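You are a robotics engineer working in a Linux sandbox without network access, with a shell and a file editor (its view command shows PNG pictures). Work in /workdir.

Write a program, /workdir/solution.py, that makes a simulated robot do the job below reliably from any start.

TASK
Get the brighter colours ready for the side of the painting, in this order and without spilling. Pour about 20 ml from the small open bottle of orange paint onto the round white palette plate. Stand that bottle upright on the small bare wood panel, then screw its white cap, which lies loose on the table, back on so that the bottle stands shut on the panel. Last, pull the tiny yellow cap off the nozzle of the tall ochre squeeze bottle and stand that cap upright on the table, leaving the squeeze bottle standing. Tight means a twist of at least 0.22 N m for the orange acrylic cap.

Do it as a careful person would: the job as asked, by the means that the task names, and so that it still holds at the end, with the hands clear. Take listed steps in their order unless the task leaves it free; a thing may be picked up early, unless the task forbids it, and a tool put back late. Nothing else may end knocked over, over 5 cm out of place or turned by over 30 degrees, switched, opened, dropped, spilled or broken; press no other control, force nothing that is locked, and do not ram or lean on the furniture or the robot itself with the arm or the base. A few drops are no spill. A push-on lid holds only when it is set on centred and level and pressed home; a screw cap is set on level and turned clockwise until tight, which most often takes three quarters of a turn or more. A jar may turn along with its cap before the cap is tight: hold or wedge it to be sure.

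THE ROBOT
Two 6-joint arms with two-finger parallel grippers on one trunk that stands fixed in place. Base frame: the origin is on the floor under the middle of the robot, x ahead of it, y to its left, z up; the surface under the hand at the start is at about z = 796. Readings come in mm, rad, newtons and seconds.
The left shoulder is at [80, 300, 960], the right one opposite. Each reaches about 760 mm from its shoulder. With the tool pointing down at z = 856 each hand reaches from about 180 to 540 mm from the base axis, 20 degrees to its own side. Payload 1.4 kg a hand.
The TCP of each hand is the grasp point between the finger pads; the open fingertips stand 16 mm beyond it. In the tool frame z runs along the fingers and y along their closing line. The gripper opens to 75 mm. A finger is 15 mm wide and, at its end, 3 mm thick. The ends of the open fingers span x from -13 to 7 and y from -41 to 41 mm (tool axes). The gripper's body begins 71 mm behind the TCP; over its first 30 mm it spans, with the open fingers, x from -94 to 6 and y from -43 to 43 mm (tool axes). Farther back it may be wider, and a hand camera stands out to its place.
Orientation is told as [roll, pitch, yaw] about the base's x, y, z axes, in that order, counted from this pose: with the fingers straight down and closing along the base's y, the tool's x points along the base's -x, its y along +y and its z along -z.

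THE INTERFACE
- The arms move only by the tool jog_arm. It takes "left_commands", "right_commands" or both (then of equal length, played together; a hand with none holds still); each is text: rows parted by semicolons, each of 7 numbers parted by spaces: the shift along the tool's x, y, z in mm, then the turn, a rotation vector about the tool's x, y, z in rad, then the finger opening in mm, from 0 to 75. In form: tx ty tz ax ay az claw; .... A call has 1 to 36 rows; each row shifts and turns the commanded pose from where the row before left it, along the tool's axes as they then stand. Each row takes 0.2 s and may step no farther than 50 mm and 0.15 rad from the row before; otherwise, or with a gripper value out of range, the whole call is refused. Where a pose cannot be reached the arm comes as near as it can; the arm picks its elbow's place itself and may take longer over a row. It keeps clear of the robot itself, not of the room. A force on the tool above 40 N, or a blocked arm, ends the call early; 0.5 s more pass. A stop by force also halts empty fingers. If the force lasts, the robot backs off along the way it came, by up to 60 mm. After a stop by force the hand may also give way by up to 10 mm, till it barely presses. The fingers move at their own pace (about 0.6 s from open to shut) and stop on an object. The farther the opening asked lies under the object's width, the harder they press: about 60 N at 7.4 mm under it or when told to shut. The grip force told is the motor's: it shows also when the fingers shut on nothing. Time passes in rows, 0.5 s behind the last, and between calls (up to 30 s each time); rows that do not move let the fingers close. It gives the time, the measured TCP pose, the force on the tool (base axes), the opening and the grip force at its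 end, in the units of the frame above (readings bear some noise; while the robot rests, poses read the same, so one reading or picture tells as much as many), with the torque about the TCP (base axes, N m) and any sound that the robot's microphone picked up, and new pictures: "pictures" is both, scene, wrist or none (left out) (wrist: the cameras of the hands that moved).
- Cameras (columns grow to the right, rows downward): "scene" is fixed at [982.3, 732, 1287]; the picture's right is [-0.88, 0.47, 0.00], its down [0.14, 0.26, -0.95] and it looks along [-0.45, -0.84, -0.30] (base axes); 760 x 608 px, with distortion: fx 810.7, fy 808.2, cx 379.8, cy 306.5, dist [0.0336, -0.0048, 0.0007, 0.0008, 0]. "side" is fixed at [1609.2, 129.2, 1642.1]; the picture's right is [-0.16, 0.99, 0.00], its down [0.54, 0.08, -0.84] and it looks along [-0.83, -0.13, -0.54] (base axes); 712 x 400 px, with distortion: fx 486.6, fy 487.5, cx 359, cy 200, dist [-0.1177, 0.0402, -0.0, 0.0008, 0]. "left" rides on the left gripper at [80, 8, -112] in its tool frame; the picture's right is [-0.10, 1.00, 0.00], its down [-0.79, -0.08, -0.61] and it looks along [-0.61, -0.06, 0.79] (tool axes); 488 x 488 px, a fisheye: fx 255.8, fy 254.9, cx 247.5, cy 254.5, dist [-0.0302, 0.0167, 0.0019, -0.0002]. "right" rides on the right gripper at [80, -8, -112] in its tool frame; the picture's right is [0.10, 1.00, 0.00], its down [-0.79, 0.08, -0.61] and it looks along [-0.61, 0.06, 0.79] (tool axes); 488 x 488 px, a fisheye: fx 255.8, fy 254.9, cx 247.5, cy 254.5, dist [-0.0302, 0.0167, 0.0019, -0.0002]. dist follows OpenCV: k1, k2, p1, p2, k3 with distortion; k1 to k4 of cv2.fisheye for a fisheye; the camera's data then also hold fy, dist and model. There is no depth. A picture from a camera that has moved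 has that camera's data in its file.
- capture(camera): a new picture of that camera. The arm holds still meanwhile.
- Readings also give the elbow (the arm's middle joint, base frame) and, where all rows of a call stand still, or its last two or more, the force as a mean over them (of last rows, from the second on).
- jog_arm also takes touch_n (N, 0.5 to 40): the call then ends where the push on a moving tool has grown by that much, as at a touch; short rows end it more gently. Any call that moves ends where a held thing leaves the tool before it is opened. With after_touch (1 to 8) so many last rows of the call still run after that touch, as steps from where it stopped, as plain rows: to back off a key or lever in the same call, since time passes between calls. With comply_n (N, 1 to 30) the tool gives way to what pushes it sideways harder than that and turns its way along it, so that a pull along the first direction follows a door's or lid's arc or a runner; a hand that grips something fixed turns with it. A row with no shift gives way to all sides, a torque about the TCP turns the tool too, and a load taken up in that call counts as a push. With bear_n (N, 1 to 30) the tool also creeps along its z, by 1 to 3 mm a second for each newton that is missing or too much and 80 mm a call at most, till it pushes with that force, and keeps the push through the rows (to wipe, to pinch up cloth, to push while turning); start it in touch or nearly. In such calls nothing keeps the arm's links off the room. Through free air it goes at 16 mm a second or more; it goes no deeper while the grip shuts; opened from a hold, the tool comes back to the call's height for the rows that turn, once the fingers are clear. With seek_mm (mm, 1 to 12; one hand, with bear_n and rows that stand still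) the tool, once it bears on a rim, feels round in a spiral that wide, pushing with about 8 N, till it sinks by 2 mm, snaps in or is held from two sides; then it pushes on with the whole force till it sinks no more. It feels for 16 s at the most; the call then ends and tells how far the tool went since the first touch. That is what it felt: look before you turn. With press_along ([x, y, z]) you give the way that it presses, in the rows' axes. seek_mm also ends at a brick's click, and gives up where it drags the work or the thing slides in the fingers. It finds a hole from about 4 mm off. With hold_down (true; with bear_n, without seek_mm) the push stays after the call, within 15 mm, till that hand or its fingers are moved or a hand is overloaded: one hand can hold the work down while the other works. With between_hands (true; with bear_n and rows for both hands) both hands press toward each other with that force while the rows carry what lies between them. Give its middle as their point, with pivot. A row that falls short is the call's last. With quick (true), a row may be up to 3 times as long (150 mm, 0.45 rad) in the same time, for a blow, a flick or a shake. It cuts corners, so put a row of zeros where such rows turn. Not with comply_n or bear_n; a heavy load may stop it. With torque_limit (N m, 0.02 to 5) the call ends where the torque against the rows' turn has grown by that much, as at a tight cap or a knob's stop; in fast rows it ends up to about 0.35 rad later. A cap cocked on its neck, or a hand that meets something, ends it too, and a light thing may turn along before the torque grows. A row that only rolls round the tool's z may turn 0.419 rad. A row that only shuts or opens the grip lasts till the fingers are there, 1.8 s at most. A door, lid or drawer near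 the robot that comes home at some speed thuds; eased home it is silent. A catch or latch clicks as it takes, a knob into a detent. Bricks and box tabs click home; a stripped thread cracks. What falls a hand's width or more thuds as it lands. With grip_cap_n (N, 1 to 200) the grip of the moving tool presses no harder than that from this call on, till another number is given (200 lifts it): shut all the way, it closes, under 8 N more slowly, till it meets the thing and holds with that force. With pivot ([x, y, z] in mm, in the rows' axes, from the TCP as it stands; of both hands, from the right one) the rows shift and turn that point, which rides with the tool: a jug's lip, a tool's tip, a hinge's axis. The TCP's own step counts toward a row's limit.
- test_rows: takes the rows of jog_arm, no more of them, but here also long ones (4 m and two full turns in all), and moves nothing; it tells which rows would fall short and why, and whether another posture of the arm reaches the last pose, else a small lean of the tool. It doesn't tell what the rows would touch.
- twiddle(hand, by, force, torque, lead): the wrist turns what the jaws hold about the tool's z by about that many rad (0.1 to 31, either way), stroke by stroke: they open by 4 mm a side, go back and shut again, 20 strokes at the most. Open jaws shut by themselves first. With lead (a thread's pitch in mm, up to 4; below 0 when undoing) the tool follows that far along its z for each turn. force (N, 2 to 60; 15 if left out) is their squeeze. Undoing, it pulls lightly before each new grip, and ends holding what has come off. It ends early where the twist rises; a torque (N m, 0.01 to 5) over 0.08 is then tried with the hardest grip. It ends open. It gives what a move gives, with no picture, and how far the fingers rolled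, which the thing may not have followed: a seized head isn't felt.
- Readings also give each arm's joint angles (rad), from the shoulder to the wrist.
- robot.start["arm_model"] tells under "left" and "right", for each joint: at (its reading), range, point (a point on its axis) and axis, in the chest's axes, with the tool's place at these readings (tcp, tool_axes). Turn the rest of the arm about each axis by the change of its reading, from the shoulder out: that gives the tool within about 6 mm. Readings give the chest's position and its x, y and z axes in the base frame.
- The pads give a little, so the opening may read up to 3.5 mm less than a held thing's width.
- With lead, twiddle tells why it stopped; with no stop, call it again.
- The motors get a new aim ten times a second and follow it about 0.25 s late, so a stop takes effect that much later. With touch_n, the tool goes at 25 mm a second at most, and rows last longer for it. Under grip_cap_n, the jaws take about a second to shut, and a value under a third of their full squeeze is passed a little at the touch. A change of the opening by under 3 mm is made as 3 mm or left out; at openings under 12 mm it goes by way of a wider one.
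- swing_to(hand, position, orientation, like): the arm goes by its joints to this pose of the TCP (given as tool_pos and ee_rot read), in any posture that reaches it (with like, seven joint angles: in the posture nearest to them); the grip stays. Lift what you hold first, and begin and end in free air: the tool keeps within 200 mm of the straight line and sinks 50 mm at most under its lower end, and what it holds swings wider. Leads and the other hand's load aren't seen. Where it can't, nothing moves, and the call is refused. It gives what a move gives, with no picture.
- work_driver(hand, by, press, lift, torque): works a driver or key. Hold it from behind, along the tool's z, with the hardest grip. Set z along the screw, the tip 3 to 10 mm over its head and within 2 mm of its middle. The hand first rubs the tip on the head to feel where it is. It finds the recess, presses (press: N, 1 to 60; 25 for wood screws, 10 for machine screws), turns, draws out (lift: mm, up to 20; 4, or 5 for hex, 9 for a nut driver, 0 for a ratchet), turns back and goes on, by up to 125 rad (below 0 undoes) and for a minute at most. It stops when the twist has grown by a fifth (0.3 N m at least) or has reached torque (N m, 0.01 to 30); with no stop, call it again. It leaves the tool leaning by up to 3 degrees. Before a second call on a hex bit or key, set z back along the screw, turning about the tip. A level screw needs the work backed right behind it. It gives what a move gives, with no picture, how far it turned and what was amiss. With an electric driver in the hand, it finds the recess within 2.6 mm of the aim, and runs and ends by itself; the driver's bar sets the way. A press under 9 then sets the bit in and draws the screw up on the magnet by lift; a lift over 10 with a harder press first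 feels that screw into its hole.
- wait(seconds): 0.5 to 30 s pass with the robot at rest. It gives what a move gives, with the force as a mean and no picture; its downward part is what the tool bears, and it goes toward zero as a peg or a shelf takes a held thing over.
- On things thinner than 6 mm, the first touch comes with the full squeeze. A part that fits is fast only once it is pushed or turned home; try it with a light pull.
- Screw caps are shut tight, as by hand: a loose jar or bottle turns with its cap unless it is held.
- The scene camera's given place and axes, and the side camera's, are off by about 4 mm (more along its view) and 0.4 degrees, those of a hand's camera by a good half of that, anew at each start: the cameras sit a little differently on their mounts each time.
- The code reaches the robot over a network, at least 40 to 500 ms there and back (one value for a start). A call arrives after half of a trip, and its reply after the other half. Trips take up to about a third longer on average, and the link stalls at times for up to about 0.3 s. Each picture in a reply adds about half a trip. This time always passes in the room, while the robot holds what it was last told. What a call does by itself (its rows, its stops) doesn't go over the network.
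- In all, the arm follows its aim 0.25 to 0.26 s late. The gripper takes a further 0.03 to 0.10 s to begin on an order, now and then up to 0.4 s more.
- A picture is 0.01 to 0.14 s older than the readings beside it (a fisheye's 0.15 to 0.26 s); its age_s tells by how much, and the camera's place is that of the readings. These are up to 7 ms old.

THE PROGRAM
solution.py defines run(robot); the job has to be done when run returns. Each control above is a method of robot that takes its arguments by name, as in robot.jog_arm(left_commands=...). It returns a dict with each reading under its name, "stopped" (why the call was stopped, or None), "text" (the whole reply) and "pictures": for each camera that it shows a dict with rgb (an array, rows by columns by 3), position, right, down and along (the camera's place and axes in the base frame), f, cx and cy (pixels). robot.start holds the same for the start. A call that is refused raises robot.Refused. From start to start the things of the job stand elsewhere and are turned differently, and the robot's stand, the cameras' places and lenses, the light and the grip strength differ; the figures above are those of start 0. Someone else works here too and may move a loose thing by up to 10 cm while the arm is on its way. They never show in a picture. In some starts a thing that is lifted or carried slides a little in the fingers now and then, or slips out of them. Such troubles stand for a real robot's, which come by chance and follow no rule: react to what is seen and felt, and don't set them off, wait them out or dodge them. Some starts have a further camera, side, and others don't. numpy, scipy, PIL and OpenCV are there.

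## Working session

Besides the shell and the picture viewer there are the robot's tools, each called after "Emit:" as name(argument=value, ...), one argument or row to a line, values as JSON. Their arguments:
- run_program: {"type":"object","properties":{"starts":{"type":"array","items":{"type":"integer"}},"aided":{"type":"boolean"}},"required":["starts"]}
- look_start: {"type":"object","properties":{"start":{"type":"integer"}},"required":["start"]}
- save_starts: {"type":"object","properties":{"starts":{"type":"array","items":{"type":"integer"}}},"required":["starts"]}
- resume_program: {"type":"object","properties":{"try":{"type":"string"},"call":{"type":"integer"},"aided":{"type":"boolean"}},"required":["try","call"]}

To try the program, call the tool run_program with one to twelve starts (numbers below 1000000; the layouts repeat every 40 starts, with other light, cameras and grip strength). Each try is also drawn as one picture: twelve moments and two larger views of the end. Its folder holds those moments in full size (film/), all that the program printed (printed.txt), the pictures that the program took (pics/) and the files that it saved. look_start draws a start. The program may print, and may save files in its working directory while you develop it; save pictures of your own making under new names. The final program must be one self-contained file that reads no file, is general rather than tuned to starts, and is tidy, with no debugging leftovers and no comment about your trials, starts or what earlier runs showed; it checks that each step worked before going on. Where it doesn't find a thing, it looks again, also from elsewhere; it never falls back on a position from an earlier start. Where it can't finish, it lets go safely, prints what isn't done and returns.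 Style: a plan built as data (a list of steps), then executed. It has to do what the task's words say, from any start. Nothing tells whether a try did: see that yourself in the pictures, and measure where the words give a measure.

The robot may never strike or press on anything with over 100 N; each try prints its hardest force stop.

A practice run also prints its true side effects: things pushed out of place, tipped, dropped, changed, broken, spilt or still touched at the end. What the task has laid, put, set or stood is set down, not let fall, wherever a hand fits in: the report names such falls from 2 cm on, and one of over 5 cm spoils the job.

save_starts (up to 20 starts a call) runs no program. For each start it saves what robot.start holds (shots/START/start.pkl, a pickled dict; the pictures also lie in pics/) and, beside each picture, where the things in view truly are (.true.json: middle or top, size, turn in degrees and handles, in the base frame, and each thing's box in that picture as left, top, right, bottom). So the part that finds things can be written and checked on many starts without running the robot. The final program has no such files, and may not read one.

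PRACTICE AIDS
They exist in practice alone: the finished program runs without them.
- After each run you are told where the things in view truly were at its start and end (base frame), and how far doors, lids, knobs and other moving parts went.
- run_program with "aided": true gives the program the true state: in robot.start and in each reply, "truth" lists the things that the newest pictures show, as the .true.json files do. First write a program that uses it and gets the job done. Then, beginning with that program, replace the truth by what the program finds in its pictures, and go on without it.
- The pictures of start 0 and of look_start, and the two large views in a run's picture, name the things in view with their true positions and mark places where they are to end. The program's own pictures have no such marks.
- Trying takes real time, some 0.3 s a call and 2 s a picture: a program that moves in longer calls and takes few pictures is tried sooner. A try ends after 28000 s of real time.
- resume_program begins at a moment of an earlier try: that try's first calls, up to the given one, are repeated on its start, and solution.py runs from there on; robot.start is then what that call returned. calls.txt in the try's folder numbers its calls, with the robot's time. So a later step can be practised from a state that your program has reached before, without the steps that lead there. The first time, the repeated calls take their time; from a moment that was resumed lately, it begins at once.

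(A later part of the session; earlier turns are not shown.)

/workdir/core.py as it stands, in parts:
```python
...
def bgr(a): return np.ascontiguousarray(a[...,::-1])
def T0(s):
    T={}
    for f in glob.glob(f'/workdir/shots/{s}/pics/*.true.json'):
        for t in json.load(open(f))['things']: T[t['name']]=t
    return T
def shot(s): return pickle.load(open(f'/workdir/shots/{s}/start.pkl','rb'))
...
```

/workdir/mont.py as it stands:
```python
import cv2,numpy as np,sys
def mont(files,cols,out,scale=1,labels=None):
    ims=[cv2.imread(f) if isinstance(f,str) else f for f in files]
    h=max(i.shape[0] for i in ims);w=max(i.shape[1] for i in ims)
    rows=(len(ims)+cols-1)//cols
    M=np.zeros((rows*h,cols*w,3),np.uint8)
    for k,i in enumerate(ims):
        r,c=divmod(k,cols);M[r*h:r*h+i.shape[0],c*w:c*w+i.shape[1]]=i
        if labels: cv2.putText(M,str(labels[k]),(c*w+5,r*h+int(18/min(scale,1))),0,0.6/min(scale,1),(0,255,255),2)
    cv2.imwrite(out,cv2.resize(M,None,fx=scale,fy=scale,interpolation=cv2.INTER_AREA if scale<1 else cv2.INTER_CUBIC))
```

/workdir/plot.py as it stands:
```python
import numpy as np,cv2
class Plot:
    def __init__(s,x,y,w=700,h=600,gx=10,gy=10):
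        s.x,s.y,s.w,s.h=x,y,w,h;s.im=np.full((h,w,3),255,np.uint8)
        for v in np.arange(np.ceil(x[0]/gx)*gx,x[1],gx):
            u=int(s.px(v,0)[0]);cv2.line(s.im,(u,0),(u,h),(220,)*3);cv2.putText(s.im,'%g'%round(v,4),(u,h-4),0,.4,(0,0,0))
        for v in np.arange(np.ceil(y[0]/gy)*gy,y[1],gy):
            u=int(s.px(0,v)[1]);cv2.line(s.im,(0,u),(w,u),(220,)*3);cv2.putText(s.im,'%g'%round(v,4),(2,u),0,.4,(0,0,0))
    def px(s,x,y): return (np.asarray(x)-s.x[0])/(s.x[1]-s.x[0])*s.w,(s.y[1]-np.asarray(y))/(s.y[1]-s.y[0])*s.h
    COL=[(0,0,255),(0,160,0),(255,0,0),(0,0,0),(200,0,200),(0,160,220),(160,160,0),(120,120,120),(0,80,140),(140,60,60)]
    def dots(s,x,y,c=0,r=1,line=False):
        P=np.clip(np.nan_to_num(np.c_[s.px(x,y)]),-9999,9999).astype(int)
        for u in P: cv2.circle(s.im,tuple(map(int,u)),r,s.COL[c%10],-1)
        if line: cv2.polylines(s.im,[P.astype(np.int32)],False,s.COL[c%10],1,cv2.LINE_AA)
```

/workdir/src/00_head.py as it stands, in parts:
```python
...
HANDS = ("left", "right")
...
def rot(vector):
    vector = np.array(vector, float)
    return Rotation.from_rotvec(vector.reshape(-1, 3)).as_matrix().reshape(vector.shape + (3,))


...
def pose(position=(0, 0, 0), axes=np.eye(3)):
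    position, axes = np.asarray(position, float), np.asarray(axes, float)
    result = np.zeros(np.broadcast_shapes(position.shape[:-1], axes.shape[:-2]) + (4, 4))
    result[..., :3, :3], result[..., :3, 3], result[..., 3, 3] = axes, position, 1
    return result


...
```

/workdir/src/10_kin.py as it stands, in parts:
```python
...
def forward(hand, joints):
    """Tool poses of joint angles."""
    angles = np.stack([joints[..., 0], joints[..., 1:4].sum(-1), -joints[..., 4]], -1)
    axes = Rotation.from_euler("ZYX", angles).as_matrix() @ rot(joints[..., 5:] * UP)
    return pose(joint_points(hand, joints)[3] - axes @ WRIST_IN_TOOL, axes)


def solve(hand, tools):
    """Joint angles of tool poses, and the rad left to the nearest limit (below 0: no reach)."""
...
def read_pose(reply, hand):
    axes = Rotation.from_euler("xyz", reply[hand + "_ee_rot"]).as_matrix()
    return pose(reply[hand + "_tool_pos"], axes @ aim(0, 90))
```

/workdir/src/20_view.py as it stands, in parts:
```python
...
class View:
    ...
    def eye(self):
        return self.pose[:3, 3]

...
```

```bash
cd /workdir && cat > t9.py <<'E'
from core import *
def log(run): return pickle.load(open(f'runs/{run}/log.pkl','rb'))
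ims=[]
for run,idx in (('009_start1',[0,-7,-6,-5,-4,-1]),('009_start6',[0,-10,-8,-6,-5,-1])):
    P=[e for e in log(run) if e[0]=='puddle']
    for i in idx:
        _,t,o,c,rgb=P[i];im=bgr(rgb).copy();im[c<.5]//=2
        cs,_=cv2.findContours((o>.5).astype(np.uint8),cv2.RETR_LIST,cv2.CHAIN_APPROX_NONE);cv2.drawContours(im,cs,-1,(0,255,0),1);ims.append(im)
mont(ims,6,'v/a.png')
mont(['runs/009_start1/pics/100_scene.png','runs/009_start6/pics/103_scene.png'],2,'v/b.png') if 0 else None
E
python3 t9.py; ls runs/009_start1/pics | tail -12; ls runs/009_start6/pics | tail -12; sed -n '/== take/,/#3[0-9] r/p' runs/009_start6/trace.txt | cut -c1-220
```

```text
104_scene.json
104_scene.png
106_scene.json
106_scene.png
108_scene.json
108_scene.png
110_scene.json
110_scene.png
112_scene.json
112_scene.png
114_right.json
114_right.png
109_scene.json
109_scene.png
111_scene.json
111_scene.png
113_scene.json
113_scene.png
115_scene.json
115_scene.png
117_scene.json
117_scene.png
119_right.json
119_right.png
== take the orange bottle call 10
   fuse #11 scene bottle share 0.99 n 128 [-6.2  1.5 -2.8  0.5  1.4  0.1] 
   fuse #11 scene squeeze share 0.88 n 133 [-9.  -1.5 -4.2  0.1 -1.4 -0. ] 
   route [[345.0, -163.0, 1014.0], [322.0, -221.0, 921.0]]
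 #12 r t 24.5 tcp [ 322.7 -219.2  921.1] cmd-q [-0.5  1.1 -1.4  2.3  0.5 -2.2] gap 75.0 F [-2.3, 3.5, 0.2] M [-0.09, 0.03, -0.03]   off [-0.9 -1.7  0.2 -0.4 -0.4  0.1]
 #13 r t 25.6 tcp [ 322.2 -220.6  919.6] cmd-q [-0.4 -0.2 -0.1  0.1 -0.2 -0.2] gap 75.0 F [-0.5, 3.4, 0.6] M [0.03, -0.01, -0.02]   off [-0.4 -0.4  1.6  0.  -0.6 -0.3]
   fuse #14 right right share 0.96 n 113 [ 0.7  0.2 -0.5  0.1 -0.1 -0.1] 
   fuse #14 right room share 0.37 n 117 [ 0.   0.   0.  -1.1 -0.7 -0.9] 
   fuse #14 right bottle share 0.86 n 114 [ 0.2  2.8  1.1 -0.3  0.7 -0.2] 
 #15 r t 27.9 tcp [ 327.2 -193.8  895.3] cmd-q [ 0.  -0.6  0.9 -1.3 -0.4  0.9] gap 75.0 F [0.6, -0.9, -0.1] M [0.05, 0.04, 0.0]   off [ 0.2 -1.  -0.9  0.4  0.1 -0.1]
   fuse #16 right right share 0.97 n 114 [ 0.6  0.3 -0.4  0.2 -0.1  0. ] 
   fuse #16 right room share 0.38 n 121 [ 0.  -0.   0.  -0.1  0.2  0.5] 
   fuse #16 right bottle share 0.90 n 115 [ 1.2  3.4  0.3 -1.5  0.3 -0.1] 
 #17 r t 30.6 tcp [ 339.9 -146.3  885.1] cmd-q [ 0.3  0.6  0.2 -0.3 -0.2  0.1] gap 75.0 F [0.5, -2.6, 2.4] M [0.06, 0.07, 0.08]   off [ 0.8  0.2  1.3  0.3 -0.3  0.2]
   fuse #18 right right share 0.99 n 117 [ 0.7  0.9 -0.3  0.1 -0.1 -0. ] 
   fuse #18 right room share 0.37 n 113 [ 0.   0.   0.  -0.3 -0.4 -0.7] 
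   fuse #18 right bottle share 0.92 n 112 [ 0.5  4.5  0.5 -0.6  0.1  0. ] 
 #19 r t 32.5 tcp [ 339.9 -144.2  885.5] cmd-q [ 0.2 -0.3  0.3  0.1 -0.4  0.1] gap 75.0 F [1.8, -1.1, -0.4] M [0.04, -0.02, 0.08]   off [ 0.7 -0.4  0.9 -0.1 -0.   0. ]
 #20 r t 33.7 tcp [ 340.9 -145.2  887.1] cmd-q [ 0.2 -0.4 -0.6  0.4 -0.3 -0.1] gap 75.0 F [-2.9, 1.4, -2.8] M [0.01, -0.06, -0.06]   off [-0.3  0.6 -0.7  0.   0.2  0. ]
   fuse #21 right right share 0.97 n 115 [ 0.7  0.9 -0.3  0.1 -0.1 -0.1] 
   fuse #21 right room share 0.36 n 109 [ 0.   0.   0.  -0.1 -0.7 -0.8] 
   fuse #21 right bottle share 0.89 n 105 [ 1.   1.5  0.6 -0.7  0.4  0. ] 
 #22 r t 37.2 tcp [ 341.  -144.6  888.1] cmd-q [ 0.2 -0.3 -0.2 -0.2 -0.4  0.1] gap 46.6 F [-1.2, 0.4, 0.0] M [0.03, -0.1, 0.05] {'grip_cap_n': 45} 
   put bottle [ 340.2 -143.8  871. ] ('right',)
 #23 r t 39.5 tcp [ 340.6 -144.8  956.8] cmd-q [ 0.1 -0.8 -1.  -0.7  1.  -0.1] gap 46.6 F [-0.2, 1.4, -5.2] M [0.01, -0.11, 0.01]   off [ 0.4  0.2  1.3  0.5 -0.2  0.6]
   fuse #24 right room share 0.26 n 66 [ 0.   0.   0.  -0.2 -0.2  1. ] 
   fuse #24 right bottle share 0.86 n 81 [ 1.  -1.3  0.9 -2.1  1.   0. ] 
-- err bottle [6, 1, 2] squeeze [9, 2, 3] plate [8, 3, 8] roll [17, -4, 0] panel [7, 0, 2] cap [9, 1, 0] | 13s l[-0.1 -0.3 -0.5 -3.2  0.6  1. ] r[ 0.5  0.1 -0.2 -0.9 -1.   1.7]
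== pour 20 ml on the plate call 24
   fuse #25 scene squeeze share 0.89 n 136 [-9.6 -1.5 -4.5  0.1 -1.3 -0.1] 
   route [[641.0, -221.0, 958.0], [761.0, -237.0, 943.0]]
 #26 r t 48.8 tcp [ 759.2 -235.7  938.3] cmd-q [ 0.2  0.4 -2.4 -1.  -0.4  0.4] gap 46.6 F [-5.2, -0.2, -2.9] M [-0.05, -0.12, 0.01]   off [ 1.5 -1.4  4.4  0.3 -0.8 -0.6]
   fuse #27 right room share 0.27 n 66 [ 0.   0.   0.  -0.2 -1.1  0.1] 
   fuse #27 right bottle share 0.88 n 83 [ 0.3  1.4 -0.5  0.5  0.3  0. ] 
 #28 r t 53.7 tcp [ 767.9 -207.7  930.2] cmd-q [-0.1 -0.2 -0.4 -3.3  0.1  1.1] gap 46.6 F [1.4, 1.4, -0.1] M [-0.12, 0.12, -0.01]   off [-0.6  0.9  5.   0.5 -0.6 -0.1]
   fuse #29 right room share 0.17 n 45 [ 0.  -0.   0.  -0.6 -1.   1. ] 
   fuse #29 right bottle share 0.93 n 88 [-0.5 -0.6 -0.3  0.4  0.1  0.3] 
 #30 r t 55.6 tcp [ 766.3 -207.5  926.2] cmd-q [ 0.  -1.9 -0.9 -3.1  0.1  0.7] gap 46.6 F [6.2, 1.0, -5.5] M [0.0, -0.03, -0.01]   off [ 1.3  1.2  9.2  0.2 -0.7  0. ]
```

View /workdir/v/a.png

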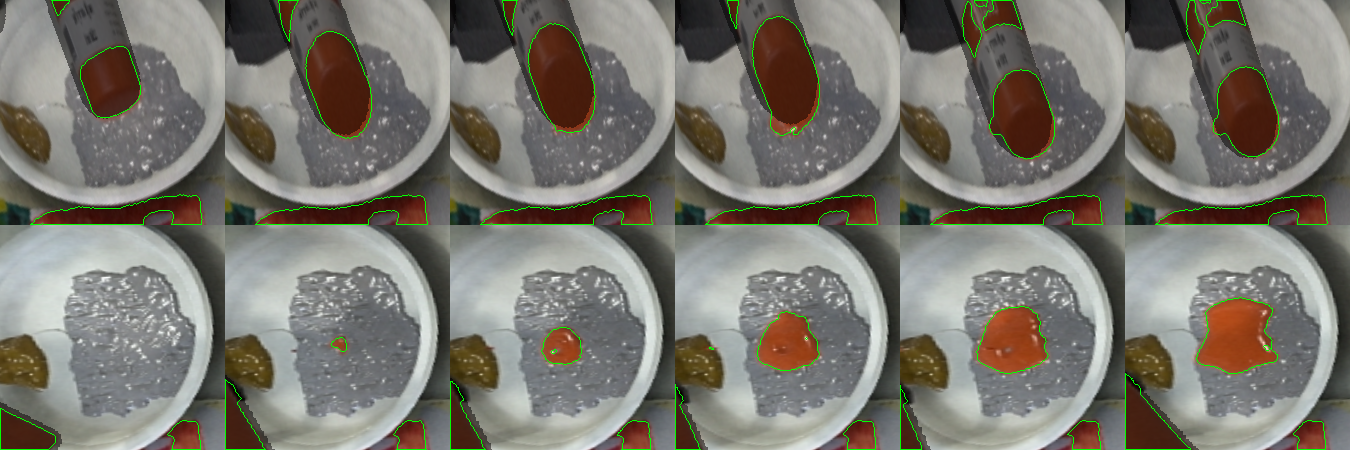

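```bash
cd /workdir && python3 - <<'E'
from core import *
a=cv2.imread('runs/009_start1/pics/104_scene.png');b=cv2.imread('runs/009_start6/pics/109_scene.png')
c=cv2.imread('runs/009_start1/pics/114_right.png');d=cv2.imread('runs/009_start6/pics/119_right.png')
mont([a,b,c,d],2,'v/a.png')
for s in range(40):
    p=shot(s)['pictures'];print(s,np.round(p['scene']['position']),np.round(p['side']['position']) if 'side' in p else '',np.array(T0(s)['palette plate']['centre'])[:2])
E
```

```text
0 [ 982.  732. 1287.] [1609.  129. 1642.] [ 750. -152.]
1 [1006.  686. 1350.] [1309. -132. 1458.] [ 750. -152.]
2 [1216.  512. 1305.] [1589. -187. 1696.] [ 750. -202.]
3 [1353.  313. 1153.] [1168.  362. 1999.] [ 750. -202.]
4 [1693.  286. 1379.] [ 790.  755. 1463.] [ 750. -152.]
5 [1165.  670. 1186.] [1624. -386. 1634.] [ 800. -202.]
6 [1697. -290. 1483.] [1010.  601. 1491.] [ 750. -252.]
7 [1255.  430. 1350.] [ 641.  772. 1458.] [ 750. -152.]
8 [1272.  451. 1274.] [1124. -579. 1949.] [ 750. -152.]
9 [1565.  688. 1375.] [ 630.  628. 1690.] [ 800. -152.]
10 [ 952.  788. 1274.] [1138.   18. 1742.] [ 800. -202.]
11 [1047.  732. 1183.] [1260. -111. 1530.] [ 750. -152.]
12 [1251.  588. 1178.] [1604. -273. 1687.] [ 800. -152.]
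13 [1204.  536. 1147.] [1522.  304. 1681.] [ 750. -202.]
14 [1210.  572. 1200.] [ 680.  745. 1489.] [ 750. -152.]
15 [1443.  -40. 1245.] [1476.  573. 1605.] [ 800. -202.]
16 [1286.  542. 1175.] [1304. -309. 1458.] [ 800. -152.]
17 [ 803.  796. 1358.] [1166.  238. 1650.] [ 800. -152.]
18 [1405.  263. 1148.] [ 644.  714. 1448.] [ 800. -152.]
19 [1261.  526. 1299.] [1182.  448. 2024.] [ 800. -152.]
20 [1279.  418. 1268.] [ 813.  432. 1718.] [ 800. -202.]
21 [1354.  333. 1132.] [ 905.  950. 1691.] [ 750. -152.]
22 [1196.  573. 1144.] [1217.  132. 1605.] [ 800. -202.]
23 [1419.  821. 1274.] [ 555.  484. 1742.] [ 800. -152.]
24 [1097.  480. 1306.] [ 472. -827. 1654.] [ 598. -500.]
25 [1374. -173. 1305.] [ 787.  747. 1437.] [ 750. -152.]
26 [1791.  969. 1472.] [1077.  208. 1701.] [ 750. -152.]
27 [1191.  598. 1171.] [1508.  411. 1688.] [ 750. -202.]
28 [1148.  562. 1242.] [1086.   48. 1691.] [ 750. -152.]
29 [ 922.  766. 1313.] [1358.   -9. 1504.] [ 800. -202.]
30 [1332.  432. 1167.] [ 987.  925. 1706.] [ 800. -202.]
31 [1269.  482. 1213.] [ 914.  355. 1717.] [ 800. -152.]
32 [1456.    6. 1216.] [ 925.  526. 1675.] [ 800. -152.]
33 [1422.  164. 1183.] [1974.  252. 1819.] [ 750. -252.]
34 [1159.  616. 1206.] [ 982.  315. 1724.] [ 750. -202.]
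35 [1717.  227. 1380.] [ 879.  655. 1538.] [ 750. -202.]
36 [1339.  285. 1336.] [ 472.  487. 1697.] [ 800. -152.]
37 [1419.  142. 1340.] [1009.  303. 1763.] [ 800. -202.]
38 [1217.  513. 1347.] [1661.   84. 1636.] [ 800. -202.]
39 [1454.  118. 1232.] [ 850.  754. 1452.] [ 800. -202.]
```

View /workdir/v/a.png

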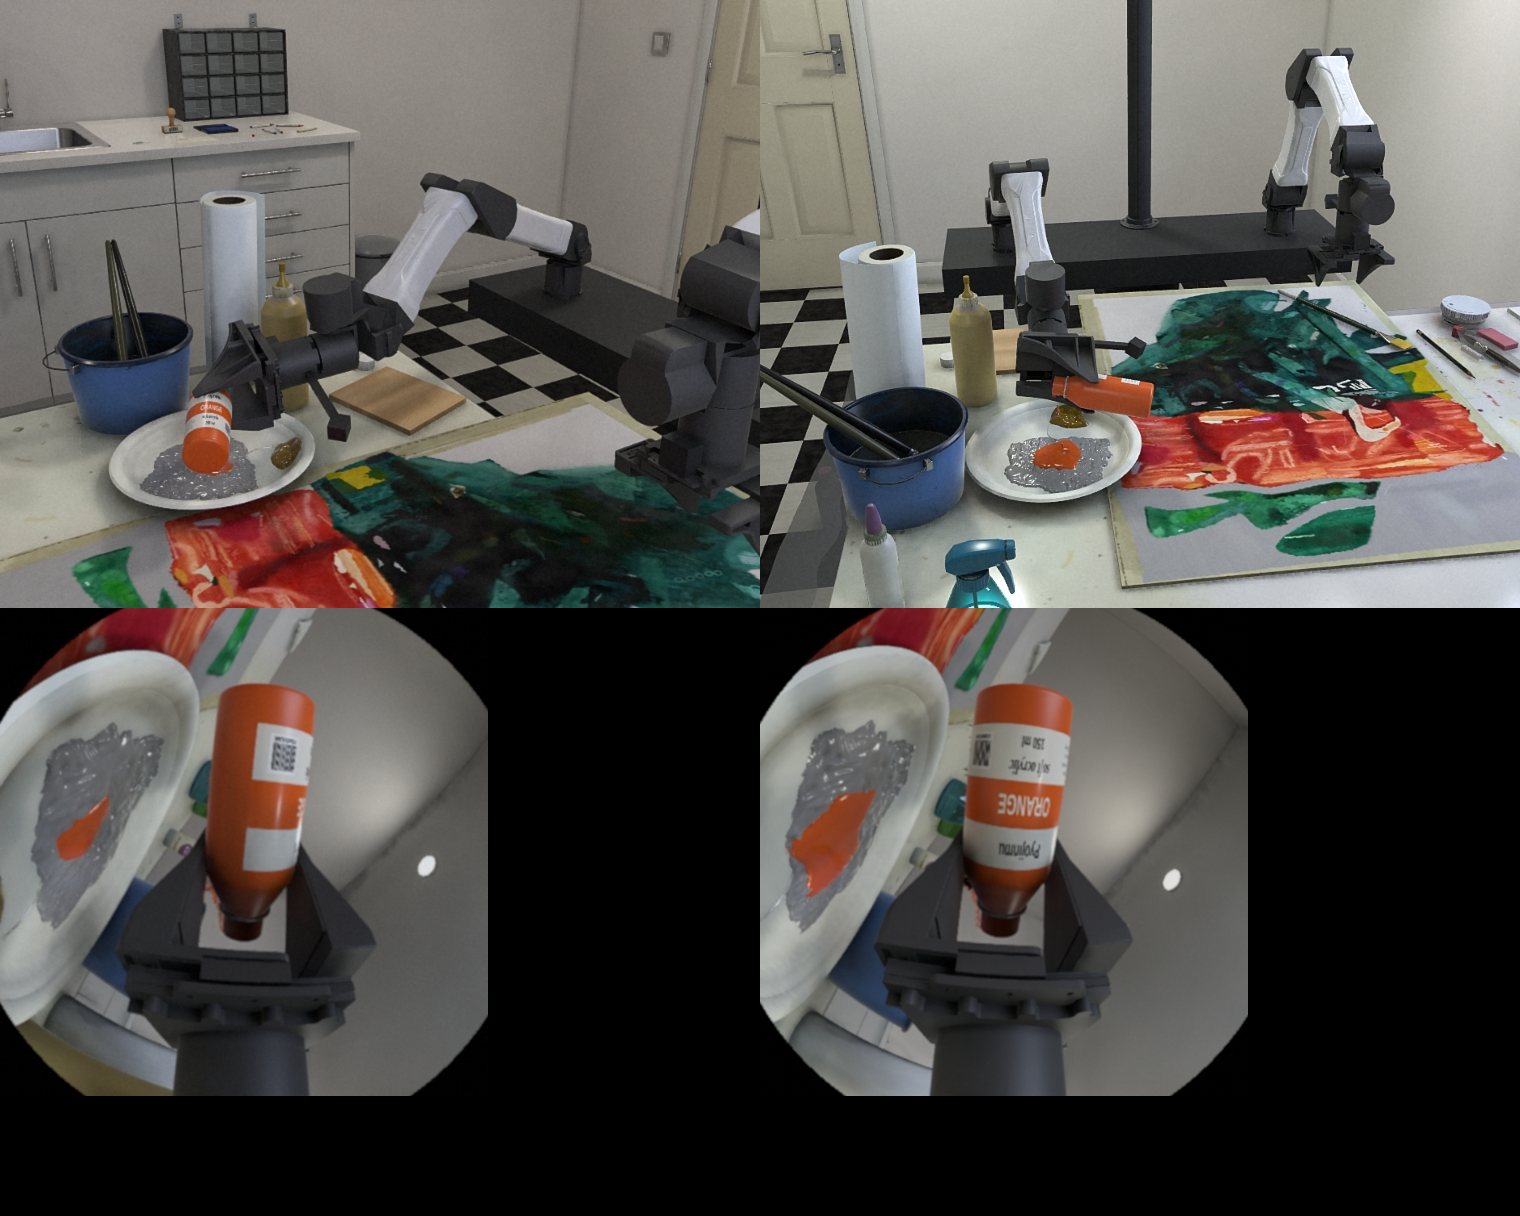

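```bash
cd /workdir && cat >> core.py <<'E'
def log(run): return pickle.load(open(f'/workdir/runs/{run}/log.pkl','rb'))
def pic(p): return {**p,'rgb':cv2.imdecode(p['rgb'],1)}
E
python3 - <<'E'
from core import *
c=cv2.imread('runs/009_start1/pics/114_right.png');d=cv2.imread('runs/009_start6/pics/119_right.png')
b=cv2.imread('runs/009_start6/pics/117_scene.png')
z=lambda i,x,y,w,h,k:cv2.resize(i[y:y+h,x:x+w],None,fx=k,fy=k,interpolation=cv2.INTER_CUBIC)
mont([z(c,0,100,180,230,3),z(d,0,100,180,230,3),z(b,240,400,120,120,4.5)],3,'v/a.png')
L=log('009_start6');T=[e for e in L if e[0]=='call'][-3][3]['truth']
for t in T:
    if 'plate' in t['name'] or 'orange' in t['name']: print(t)
E
ls runs/009_start6/film
```

```text
{'name': 'orange acrylic bottle', 'centre': [768.0, -189.0, 902.0], 'size': [48.0, 48.0, 133.0], 'yaw': -134.0, 'tilt': 67, 'foot_top_z': [850.0, 954.0]}
{'name': 'palette plate', 'centre': [750.0, -252.0, 816.0], 'size': [244.0, 240.0, 26.0], 'yaw': -90.0, 'tilt': 2, 'foot_top_z': [799.0, 833.0]}
00_0s.png
01_26s.png
02_49s.png
03_66s.png
04_77s.png
05_84s.png
06_95s.png
07_103s.png
08_114s.png
09_126s.png
10_133s.png
11_146s.png
```

View /workdir/v/a.png

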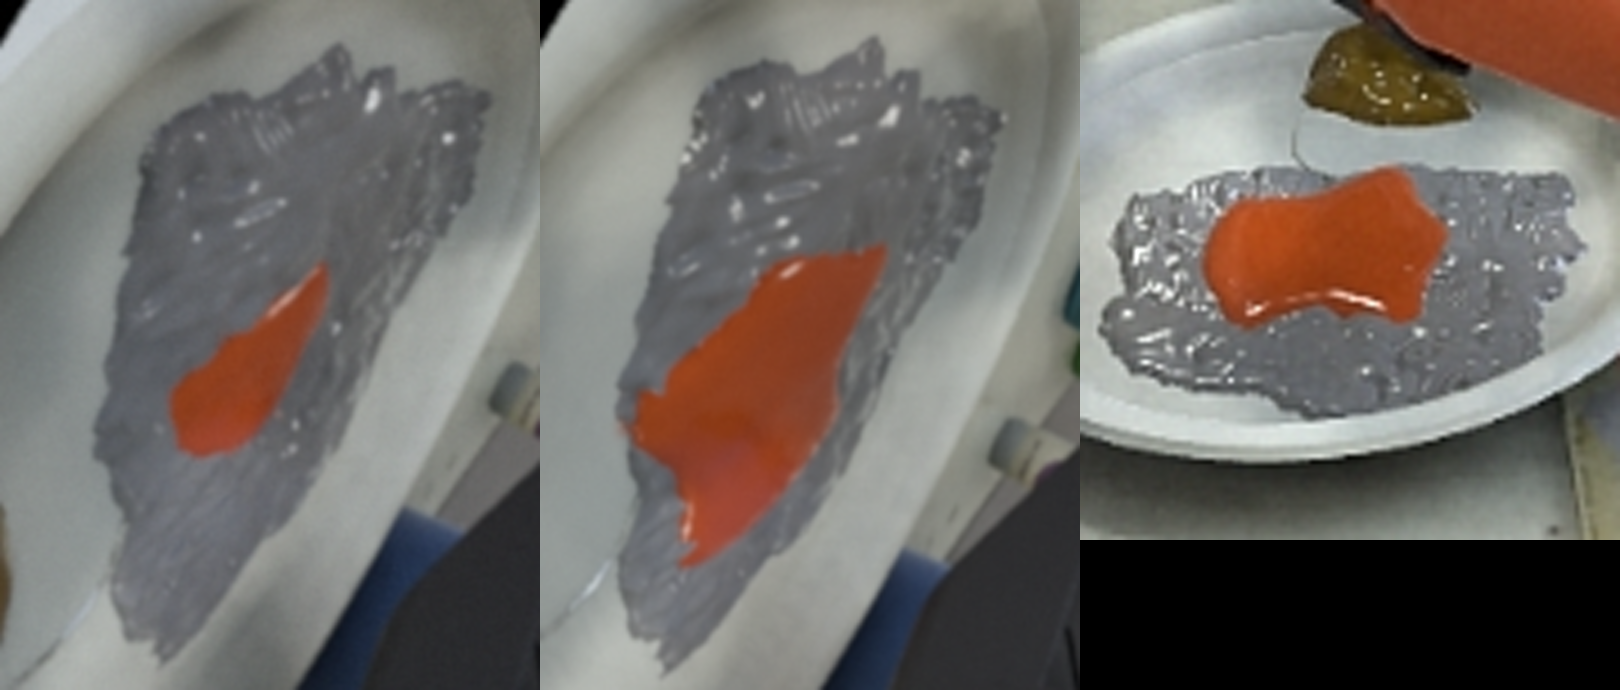

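```bash
cd /workdir && grep ' r t ' runs/009_start6/trace.txt | sed -n '9,24p;48,70p' | cut -c1-200; echo; grep ' r t ' runs/009_start1/trace.txt | sed -n '5,20p;48,70p' | cut -c1-200; tail -3 runs/009_start6/calls.txt
```

```text
 #19 r t 32.5 tcp [ 339.9 -144.2  885.5] cmd-q [ 0.2 -0.3  0.3  0.1 -0.4  0.1] gap 75.0 F [1.8, -1.1, -0.4] M [0.04, -0.02, 0.08]   off [ 0.7 -0.4  0.9 -0.1 -0.   0. ]
 #20 r t 33.7 tcp [ 340.9 -145.2  887.1] cmd-q [ 0.2 -0.4 -0.6  0.4 -0.3 -0.1] gap 75.0 F [-2.9, 1.4, -2.8] M [0.01, -0.06, -0.06]   off [-0.3  0.6 -0.7  0.   0.2  0. ]
 #22 r t 37.2 tcp [ 341.  -144.6  888.1] cmd-q [ 0.2 -0.3 -0.2 -0.2 -0.4  0.1] gap 46.6 F [-1.2, 0.4, 0.0] M [0.03, -0.1, 0.05] {'grip_cap_n': 45} 
 #23 r t 39.5 tcp [ 340.6 -144.8  956.8] cmd-q [ 0.1 -0.8 -1.  -0.7  1.  -0.1] gap 46.6 F [-0.2, 1.4, -5.2] M [0.01, -0.11, 0.01]   off [ 0.4  0.2  1.3  0.5 -0.2  0.6]
 #26 r t 48.8 tcp [ 759.2 -235.7  938.3] cmd-q [ 0.2  0.4 -2.4 -1.  -0.4  0.4] gap 46.6 F [-5.2, -0.2, -2.9] M [-0.05, -0.12, 0.01]   off [ 1.5 -1.4  4.4  0.3 -0.8 -0.6]
 #28 r t 53.7 tcp [ 767.9 -207.7  930.2] cmd-q [-0.1 -0.2 -0.4 -3.3  0.1  1.1] gap 46.6 F [1.4, 1.4, -0.1] M [-0.12, 0.12, -0.01]   off [-0.6  0.9  5.   0.5 -0.6 -0.1]
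 #30 r t 55.6 tcp [ 766.3 -207.5  926.2] cmd-q [ 0.  -1.9 -0.9 -3.1  0.1  0.7] gap 46.6 F [6.2, 1.0, -5.5] M [0.0, -0.03, -0.01]   off [ 1.3  1.2  9.2  0.2 -0.7  0. ]
 #31 r t 56.7 tcp [ 767.5 -203.9  937. ] cmd-q [-0.  -1.8 -2.  -2.   0.3  0.9] gap 46.6 F [6.5, 0.7, -5.7] M [-0.06, 0.03, 0.0]   off [ 0.1 -2.4 -1.6 -0.1  0.2 -0. ]
 #32 r t 57.9 tcp [ 768.4 -205.3  938.6] cmd-q [-0.2 -0.4 -1.1 -2.3  0.3  0.8] gap 46.6 F [-6.4, 0.1, -0.8] M [-0.13, -0.12, -0.04]  
 #34 r t 59.7 tcp [ 767.5 -205.4  934.2] cmd-q [-0.2 -0.1 -0.9 -2.   0.4  1.1] gap 46.6 F [-0.2, 0.3, 0.4] M [-0.11, 0.03, -0.06]  
 #36 r t 61.6 tcp [ 768.5 -204.5  934.5] cmd-q [-0.2 -0.1 -0.7 -3.1  0.4  1.2] gap 46.6 F [-3.2, 0.4, -0.2] M [-0.13, 0.06, -0.04]  
 #38 r t 63.4 tcp [ 769.1 -204.5  931.5] cmd-q [-0.2 -0.3 -0.1 -3.4  0.3  1.3] gap 46.6 F [-0.5, -0.7, 0.1] M [-0.09, 0.1, 0.0]  
 #40 r t 65.2 tcp [ 768.2 -203.6  931.1] cmd-q [-0.2 -0.9 -0.2 -3.3  0.3  1. ] gap 46.6 F [-4.6, -0.5, 0.0] M [-0.06, -0.05, -0.05]  
 #42 r t 67.1 tcp [ 768.1 -202.8  930.3] cmd-q [-0.2 -0.3 -0.3 -3.2  0.4  1. ] gap 46.6 F [-0.3, 0.4, 1.1] M [-0.11, 0.13, -0.03]  
 #44 r t 68.9 tcp [ 768.  -203.5  928.6] cmd-q [-0.2 -0.2 -0.4 -3.3  0.4  1. ] gap 46.6 F [-6.6, -1.4, 1.2] M [-0.14, 0.07, 0.0]  
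 #46 r t 70.7 tcp [ 768.4 -202.8  927.2] cmd-q [-0.3 -0.2 -0.4 -3.3  0.7  1.2] gap 46.6 F [6.8, 0.6, -2.4] M [-0.11, 0.12, -0.03]  
 #94 r t 115.3 tcp [ 769.2 -197.9  912. ] cmd-q [-0.3 -0.1 -1.1 -3.4  0.4  1.3] gap 46.6 F [-6.4, -1.1, 0.9] M [-0.16, -0.02, 0.03]  
 #96 r t 117.2 tcp [ 769.5 -199.3  912.2] cmd-q [-0.2 -0.2 -0.7 -3.1 -0.2  1.3] gap 46.6 F [5.5, 1.3, -3.0] M [-0.14, 0.14, -0.04]  
 #98 r t 119.0 tcp [ 769.3 -198.8  912.8] cmd-q [-0.1 -0.4 -0.4 -3.4 -0.   1.2] gap 46.6 F [-1.2, -0.4, -0.2] M [-0.12, 0.02, -0.01]  
 #100 r t 120.9 tcp [ 769.3 -198.1  915.1] cmd-q [-0.3 -0.1 -0.4 -3.2  0.4  1.1] gap 46.6 F [7.1, 0.6, -2.4] M [-0.13, 0.09, 0.0]  
 #102 r t 122.7 tcp [ 769.5 -199.   915.5] cmd-q [-0.3 -0.1 -0.4 -3.2  0.7  1. ] gap 46.6 F [-0.4, 0.1, 0.7] M [-0.1, 0.11, -0.05]  
 #104 r t 125.4 tcp [ 768.6 -200.8  909. ] cmd-q [ 0.3 -1.8 -1.8 -1.4 -0.5  0.1] gap 46.6 F [-0.1, -0.7, -4.8] M [0.03, -0.08, 0.05]   off [ 0.5  1.3  5.2 -0.3  0.1 -0.2]
 #114 r t 146.0 tcp [ 761.1 -237.3  953.3] cmd-q [ 0.3  0.1 -1.2 -2.2 -0.6 -0.6] gap 46.6 F [0.2, -0.6, -1.2] M [0.02, 0.06, 0.01]   off [ -0.4  -0.2 -10.5  -0.4   1.    0.1]

 #12 r t 17.9 tcp [445.1 -89.7 922.8] cmd-q [-0.1  0.5  0.7 -0.9  0.1 -0.2] gap 75.1 F [-3.2, 0.9, 2.7] M [-0.04, 0.2, -0.08]   off [ 0.1  0.1 -0.8 -0.2 -0.7 -0.2]
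 #13 r t 18.7 tcp [445.2 -89.7 921.5] cmd-q [ 0.1  0.2  0.6 -0.6 -0.4 -0.3] gap 75.1 F [1.8, -0.1, 0.7] M [0.05, 0.07, 0.07]   off [-0.   0.1  0.5  0.  -0.1  0. ]
 #15 r t 20.2 tcp [454.5 -67.2 895.3] cmd-q [ 0.4  0.6 -0.4 -0.9 -0.4  0.6] gap 75.1 F [-3.6, -0.6, 3.8] M [-0.05, 0.02, 0.0]   off [-1.1  1.4 -0.3  0.1  0.1  0.1]
 #17 r t 22.1 tcp [470.3 -17.5 887.2] cmd-q [ 0.1  0.5 -0.3 -0.9 -0.3  0.7] gap 75.1 F [-2.6, -1.9, 1.1] M [-0.01, 0.05, 0.02]   off [-0.1 -1.   0.   0.3  0.2 -0. ]
 #19 r t 24.9 tcp [471.9 -18.9 887.2] cmd-q [ 0.1  0.3 -0.3  0.1 -0.3 -0.1] gap 46.7 F [-2.4, -1.0, 0.1] M [0.0, -0.02, 0.06] {'grip_cap_n': 45} 
 #20 r t 27.0 tcp [471.  -19.7 950.7] cmd-q [ 0.2 -1.5 -1.1 -1.2  0.5  0.2] gap 46.7 F [0.2, -0.3, -5.8] M [0.05, -0.06, -0.02]   off [ 0.9  0.8  6.6  0.8 -1.3  0.7]
 #23 r t 34.3 tcp [ 750.6 -137.6  945.3] cmd-q [-0.3  1.3 -4.4  0.8 -0.9  0.5] gap 46.2 F [5.5, 2.3, -2.1] M [-0.11, 0.09, 0.08]   off [ 2.7 -0.6 -3.7  0.3  0.5 -1.3]
 #25 r t 38.4 tcp [ 767.5 -108.7  922.2] cmd-q [-0.1 -2.6  0.4 -3.2 -0.   1.1] gap 46.2 F [2.9, 1.9, -3.6] M [-0.13, -0.06, -0.04]   off [-3.3  0.3 13.6  1.1 -1.4 -0.1]
 #27 r t 39.6 tcp [ 763.6 -109.   936.2] cmd-q [-0.  -2.3 -0.1 -2.9 -0.1  1.3] gap 46.2 F [10.0, 4.4, -3.0] M [-0.11, 0.08, -0.01]   off [ 0.6  0.6 -0.9  0.2  0.1 -0.1]
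 #28 r t 40.5 tcp [ 764.5 -108.2  935.6] cmd-q [-0.  -0.9 -0.  -3.3 -0.   1.2] gap 46.2 F [-4.2, -1.3, 0.2] M [-0.12, 0.14, -0.04]  
 #30 r t 41.6 tcp [ 764.5 -106.7  934. ] cmd-q [-0.1 -0.8 -0.1 -3.1  0.2  0.8] gap 46.2 F [-8.2, -2.4, -0.7] M [-0.1, 0.0, 0.02]  
 #32 r t 42.6 tcp [ 765.  -106.6  934.8] cmd-q [-0.1 -0.7  0.1 -3.4  0.1  0.8] gap 46.2 F [3.1, 1.8, -1.9] M [-0.14, 0.12, -0.03]  
 #34 r t 43.6 tcp [ 765.4 -106.2  934.5] cmd-q [-0.1 -0.5  0.5 -3.7 -0.   1.2] gap 46.2 F [-0.3, 0.8, -0.1] M [-0.15, 0.12, -0.02]  
 #36 r t 44.7 tcp [ 765.4 -105.9  931.6] cmd-q [-0.1 -0.6  0.6 -3.5  0.1  1.4] gap 46.2 F [1.3, 0.7, -0.4] M [-0.1, 0.08, 0.03]  
 #38 r t 45.7 tcp [ 764.9 -105.5  928.5] cmd-q [-0.1 -0.7  0.5 -3.6 -0.   1.2] gap 46.2 F [0.6, 0.9, 0.4] M [-0.17, 0.1, 0.0]  
 #40 r t 46.7 tcp [ 765.1 -105.3  928.5] cmd-q [-0.1 -0.5  0.5 -3.9  0.1  0.8] gap 46.2 F [4.8, 1.9, -0.7] M [-0.19, 0.19, -0.01]  
 #96 r t 75.8 tcp [ 767.2 -101.2  914.2] cmd-q [-0.1 -0.3 -0.3 -3.5  0.2  1.5] gap 46.2 F [0.9, 0.9, -0.9] M [-0.12, 0.11, -0.07]  
 #98 r t 76.8 tcp [ 767.1 -100.9  915.2] cmd-q [-0.1 -0.5 -0.2 -3.5 -0.3  1.3] gap 46.2 F [-7.2, -2.2, 1.0] M [-0.17, 0.14, 0.07]  
 #100 r t 78.7 tcp [ 766.8 -102.   907.3] cmd-q [ 0.3 -2.3 -1.1 -2.6 -0.6  0.1] gap 46.2 F [0.2, -1.7, -4.6] M [0.02, -0.03, 0.02]   off [-0.1  0.1  6.7 -0.4 -0.5  0. ]
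 #110 r t 95.2 tcp [ 746.9 -138.1  944. ] cmd-q [ 0.2  0.8 -4.7  0.2 -0.9 -0.2] gap 45.9 F [7.7, 1.7, -3.6] M [0.05, 0.0, 0.06]   off [ 5.4  0.  -0.8 -0.2  0.6 -0.2]
112 139.8 s wait
113 140.3 s capture
114 146.0 s jog_arm
```

```bash
cd /workdir && cat > t10.py <<'E'
from core import *
rows=[]
for run in sys.argv[1:]:
    L=log(run);T={h:read_pose(L[0][3],h) for h in HANDS};prev={h:solve(h,T[h])[0] for h in HANDS};last=None
    for e in L:
        if e[0]=='call' and e[1]=='jog_arm':
            for h in HANDS:
                Q=[solve(h,T[h])[0]]
                for row in e[2].get(h+'_commands','').split(';'):
                    if row.strip():
                        v=np.array(row.split(),float);T[h]=T[h]@pose(v[:3],rot(v[3:6]));Q.append(solve(h,T[h])[0])
                if len(Q)>1:last=np.array(Q)
        if e[0]=='send' and not e[6]:
            h=e[1];q=e[3]
            # how far the command has gone since its last reversal
            run_=np.zeros(6)
            for j in range(6):
                d=np.diff(last[:,j])[::-1];s=np.sign(d[np.abs(d)>1e-5][:1].sum());k=0
                while k<len(d) and d[k]*s>=-1e-5:run_[j]+=d[k];k+=1
            off=pose([-15,0,4])
            tq=((forward(h,q+1e-4*np.eye(6))@off)[:,2,3]-(forward(h,q)@off)[2,3])/1e-4/1000
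            rows.append((run,np.degrees(last[-1]-q),np.degrees(run_),np.degrees(q-prev[h]),e[5]>0,tq));prev[h]=q
R=np.array([r[1] for r in rows]);D=np.array([r[2] for r in rows]);Mv=np.array([r[3] for r in rows]);Ld=np.array([r[4] for r in rows]);TQ=np.array([r[5] for r in rows])
ims=[]
for j in range(6):
    m=(np.abs(D[:,j])>(2.2 if j in(1,2,3) else 1.2))|((np.abs(Mv[:,j])>.25)&(Mv[:,j]*D[:,j]>0));d=np.sign(D[m,j])
    A=np.c_[d,d*np.abs(TQ[m,j]),Ld[m]*TQ[m,j],np.ones(m.sum())];x=np.linalg.lstsq(A,R[m,j],rcond=None)[0]
    print(j+1,m.sum(),'fric, fric/m, sag deg/m, bias',x,'rms',np.std(R[m,j]-A@x).round(2))
    P=Plot((-.8,.8),(-4,4),420,350,.2,1)
    for ld in(0,1):
        for s in(-1,1):
            k=m&(Ld==ld)&(np.sign(D[:,j])==s);P.dots(TQ[k,j],R[k,j],2*ld+(s>0),2)
    ims.append(P.im)
mont(ims,3,'v/a.png')
E
python3 t10.py $(cd runs; ls -d 008* 009*)
```

```text
1 48 fric, fric/m, sag deg/m, bias [ 2.14e-01 -3.56e+10 -1.04e+11  3.92e-02] rms 0.14
2 67 fric, fric/m, sag deg/m, bias [ 0.12  1.27  1.45 -0.05] rms 0.33
3 86 fric, fric/m, sag deg/m, bias [0.06 1.86 2.56 0.09] rms 0.6
4 112 fric, fric/m, sag deg/m, bias [ 0.23  3.14 10.27  0.03] rms 0.43
5 83 fric, fric/m, sag deg/m, bias [ 0.3   0.08 14.89 -0.07] rms 0.17
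6 120 fric, fric/m, sag deg/m, bias [ 0.4   2.34 30.24 -0.03] rms 0.25
```

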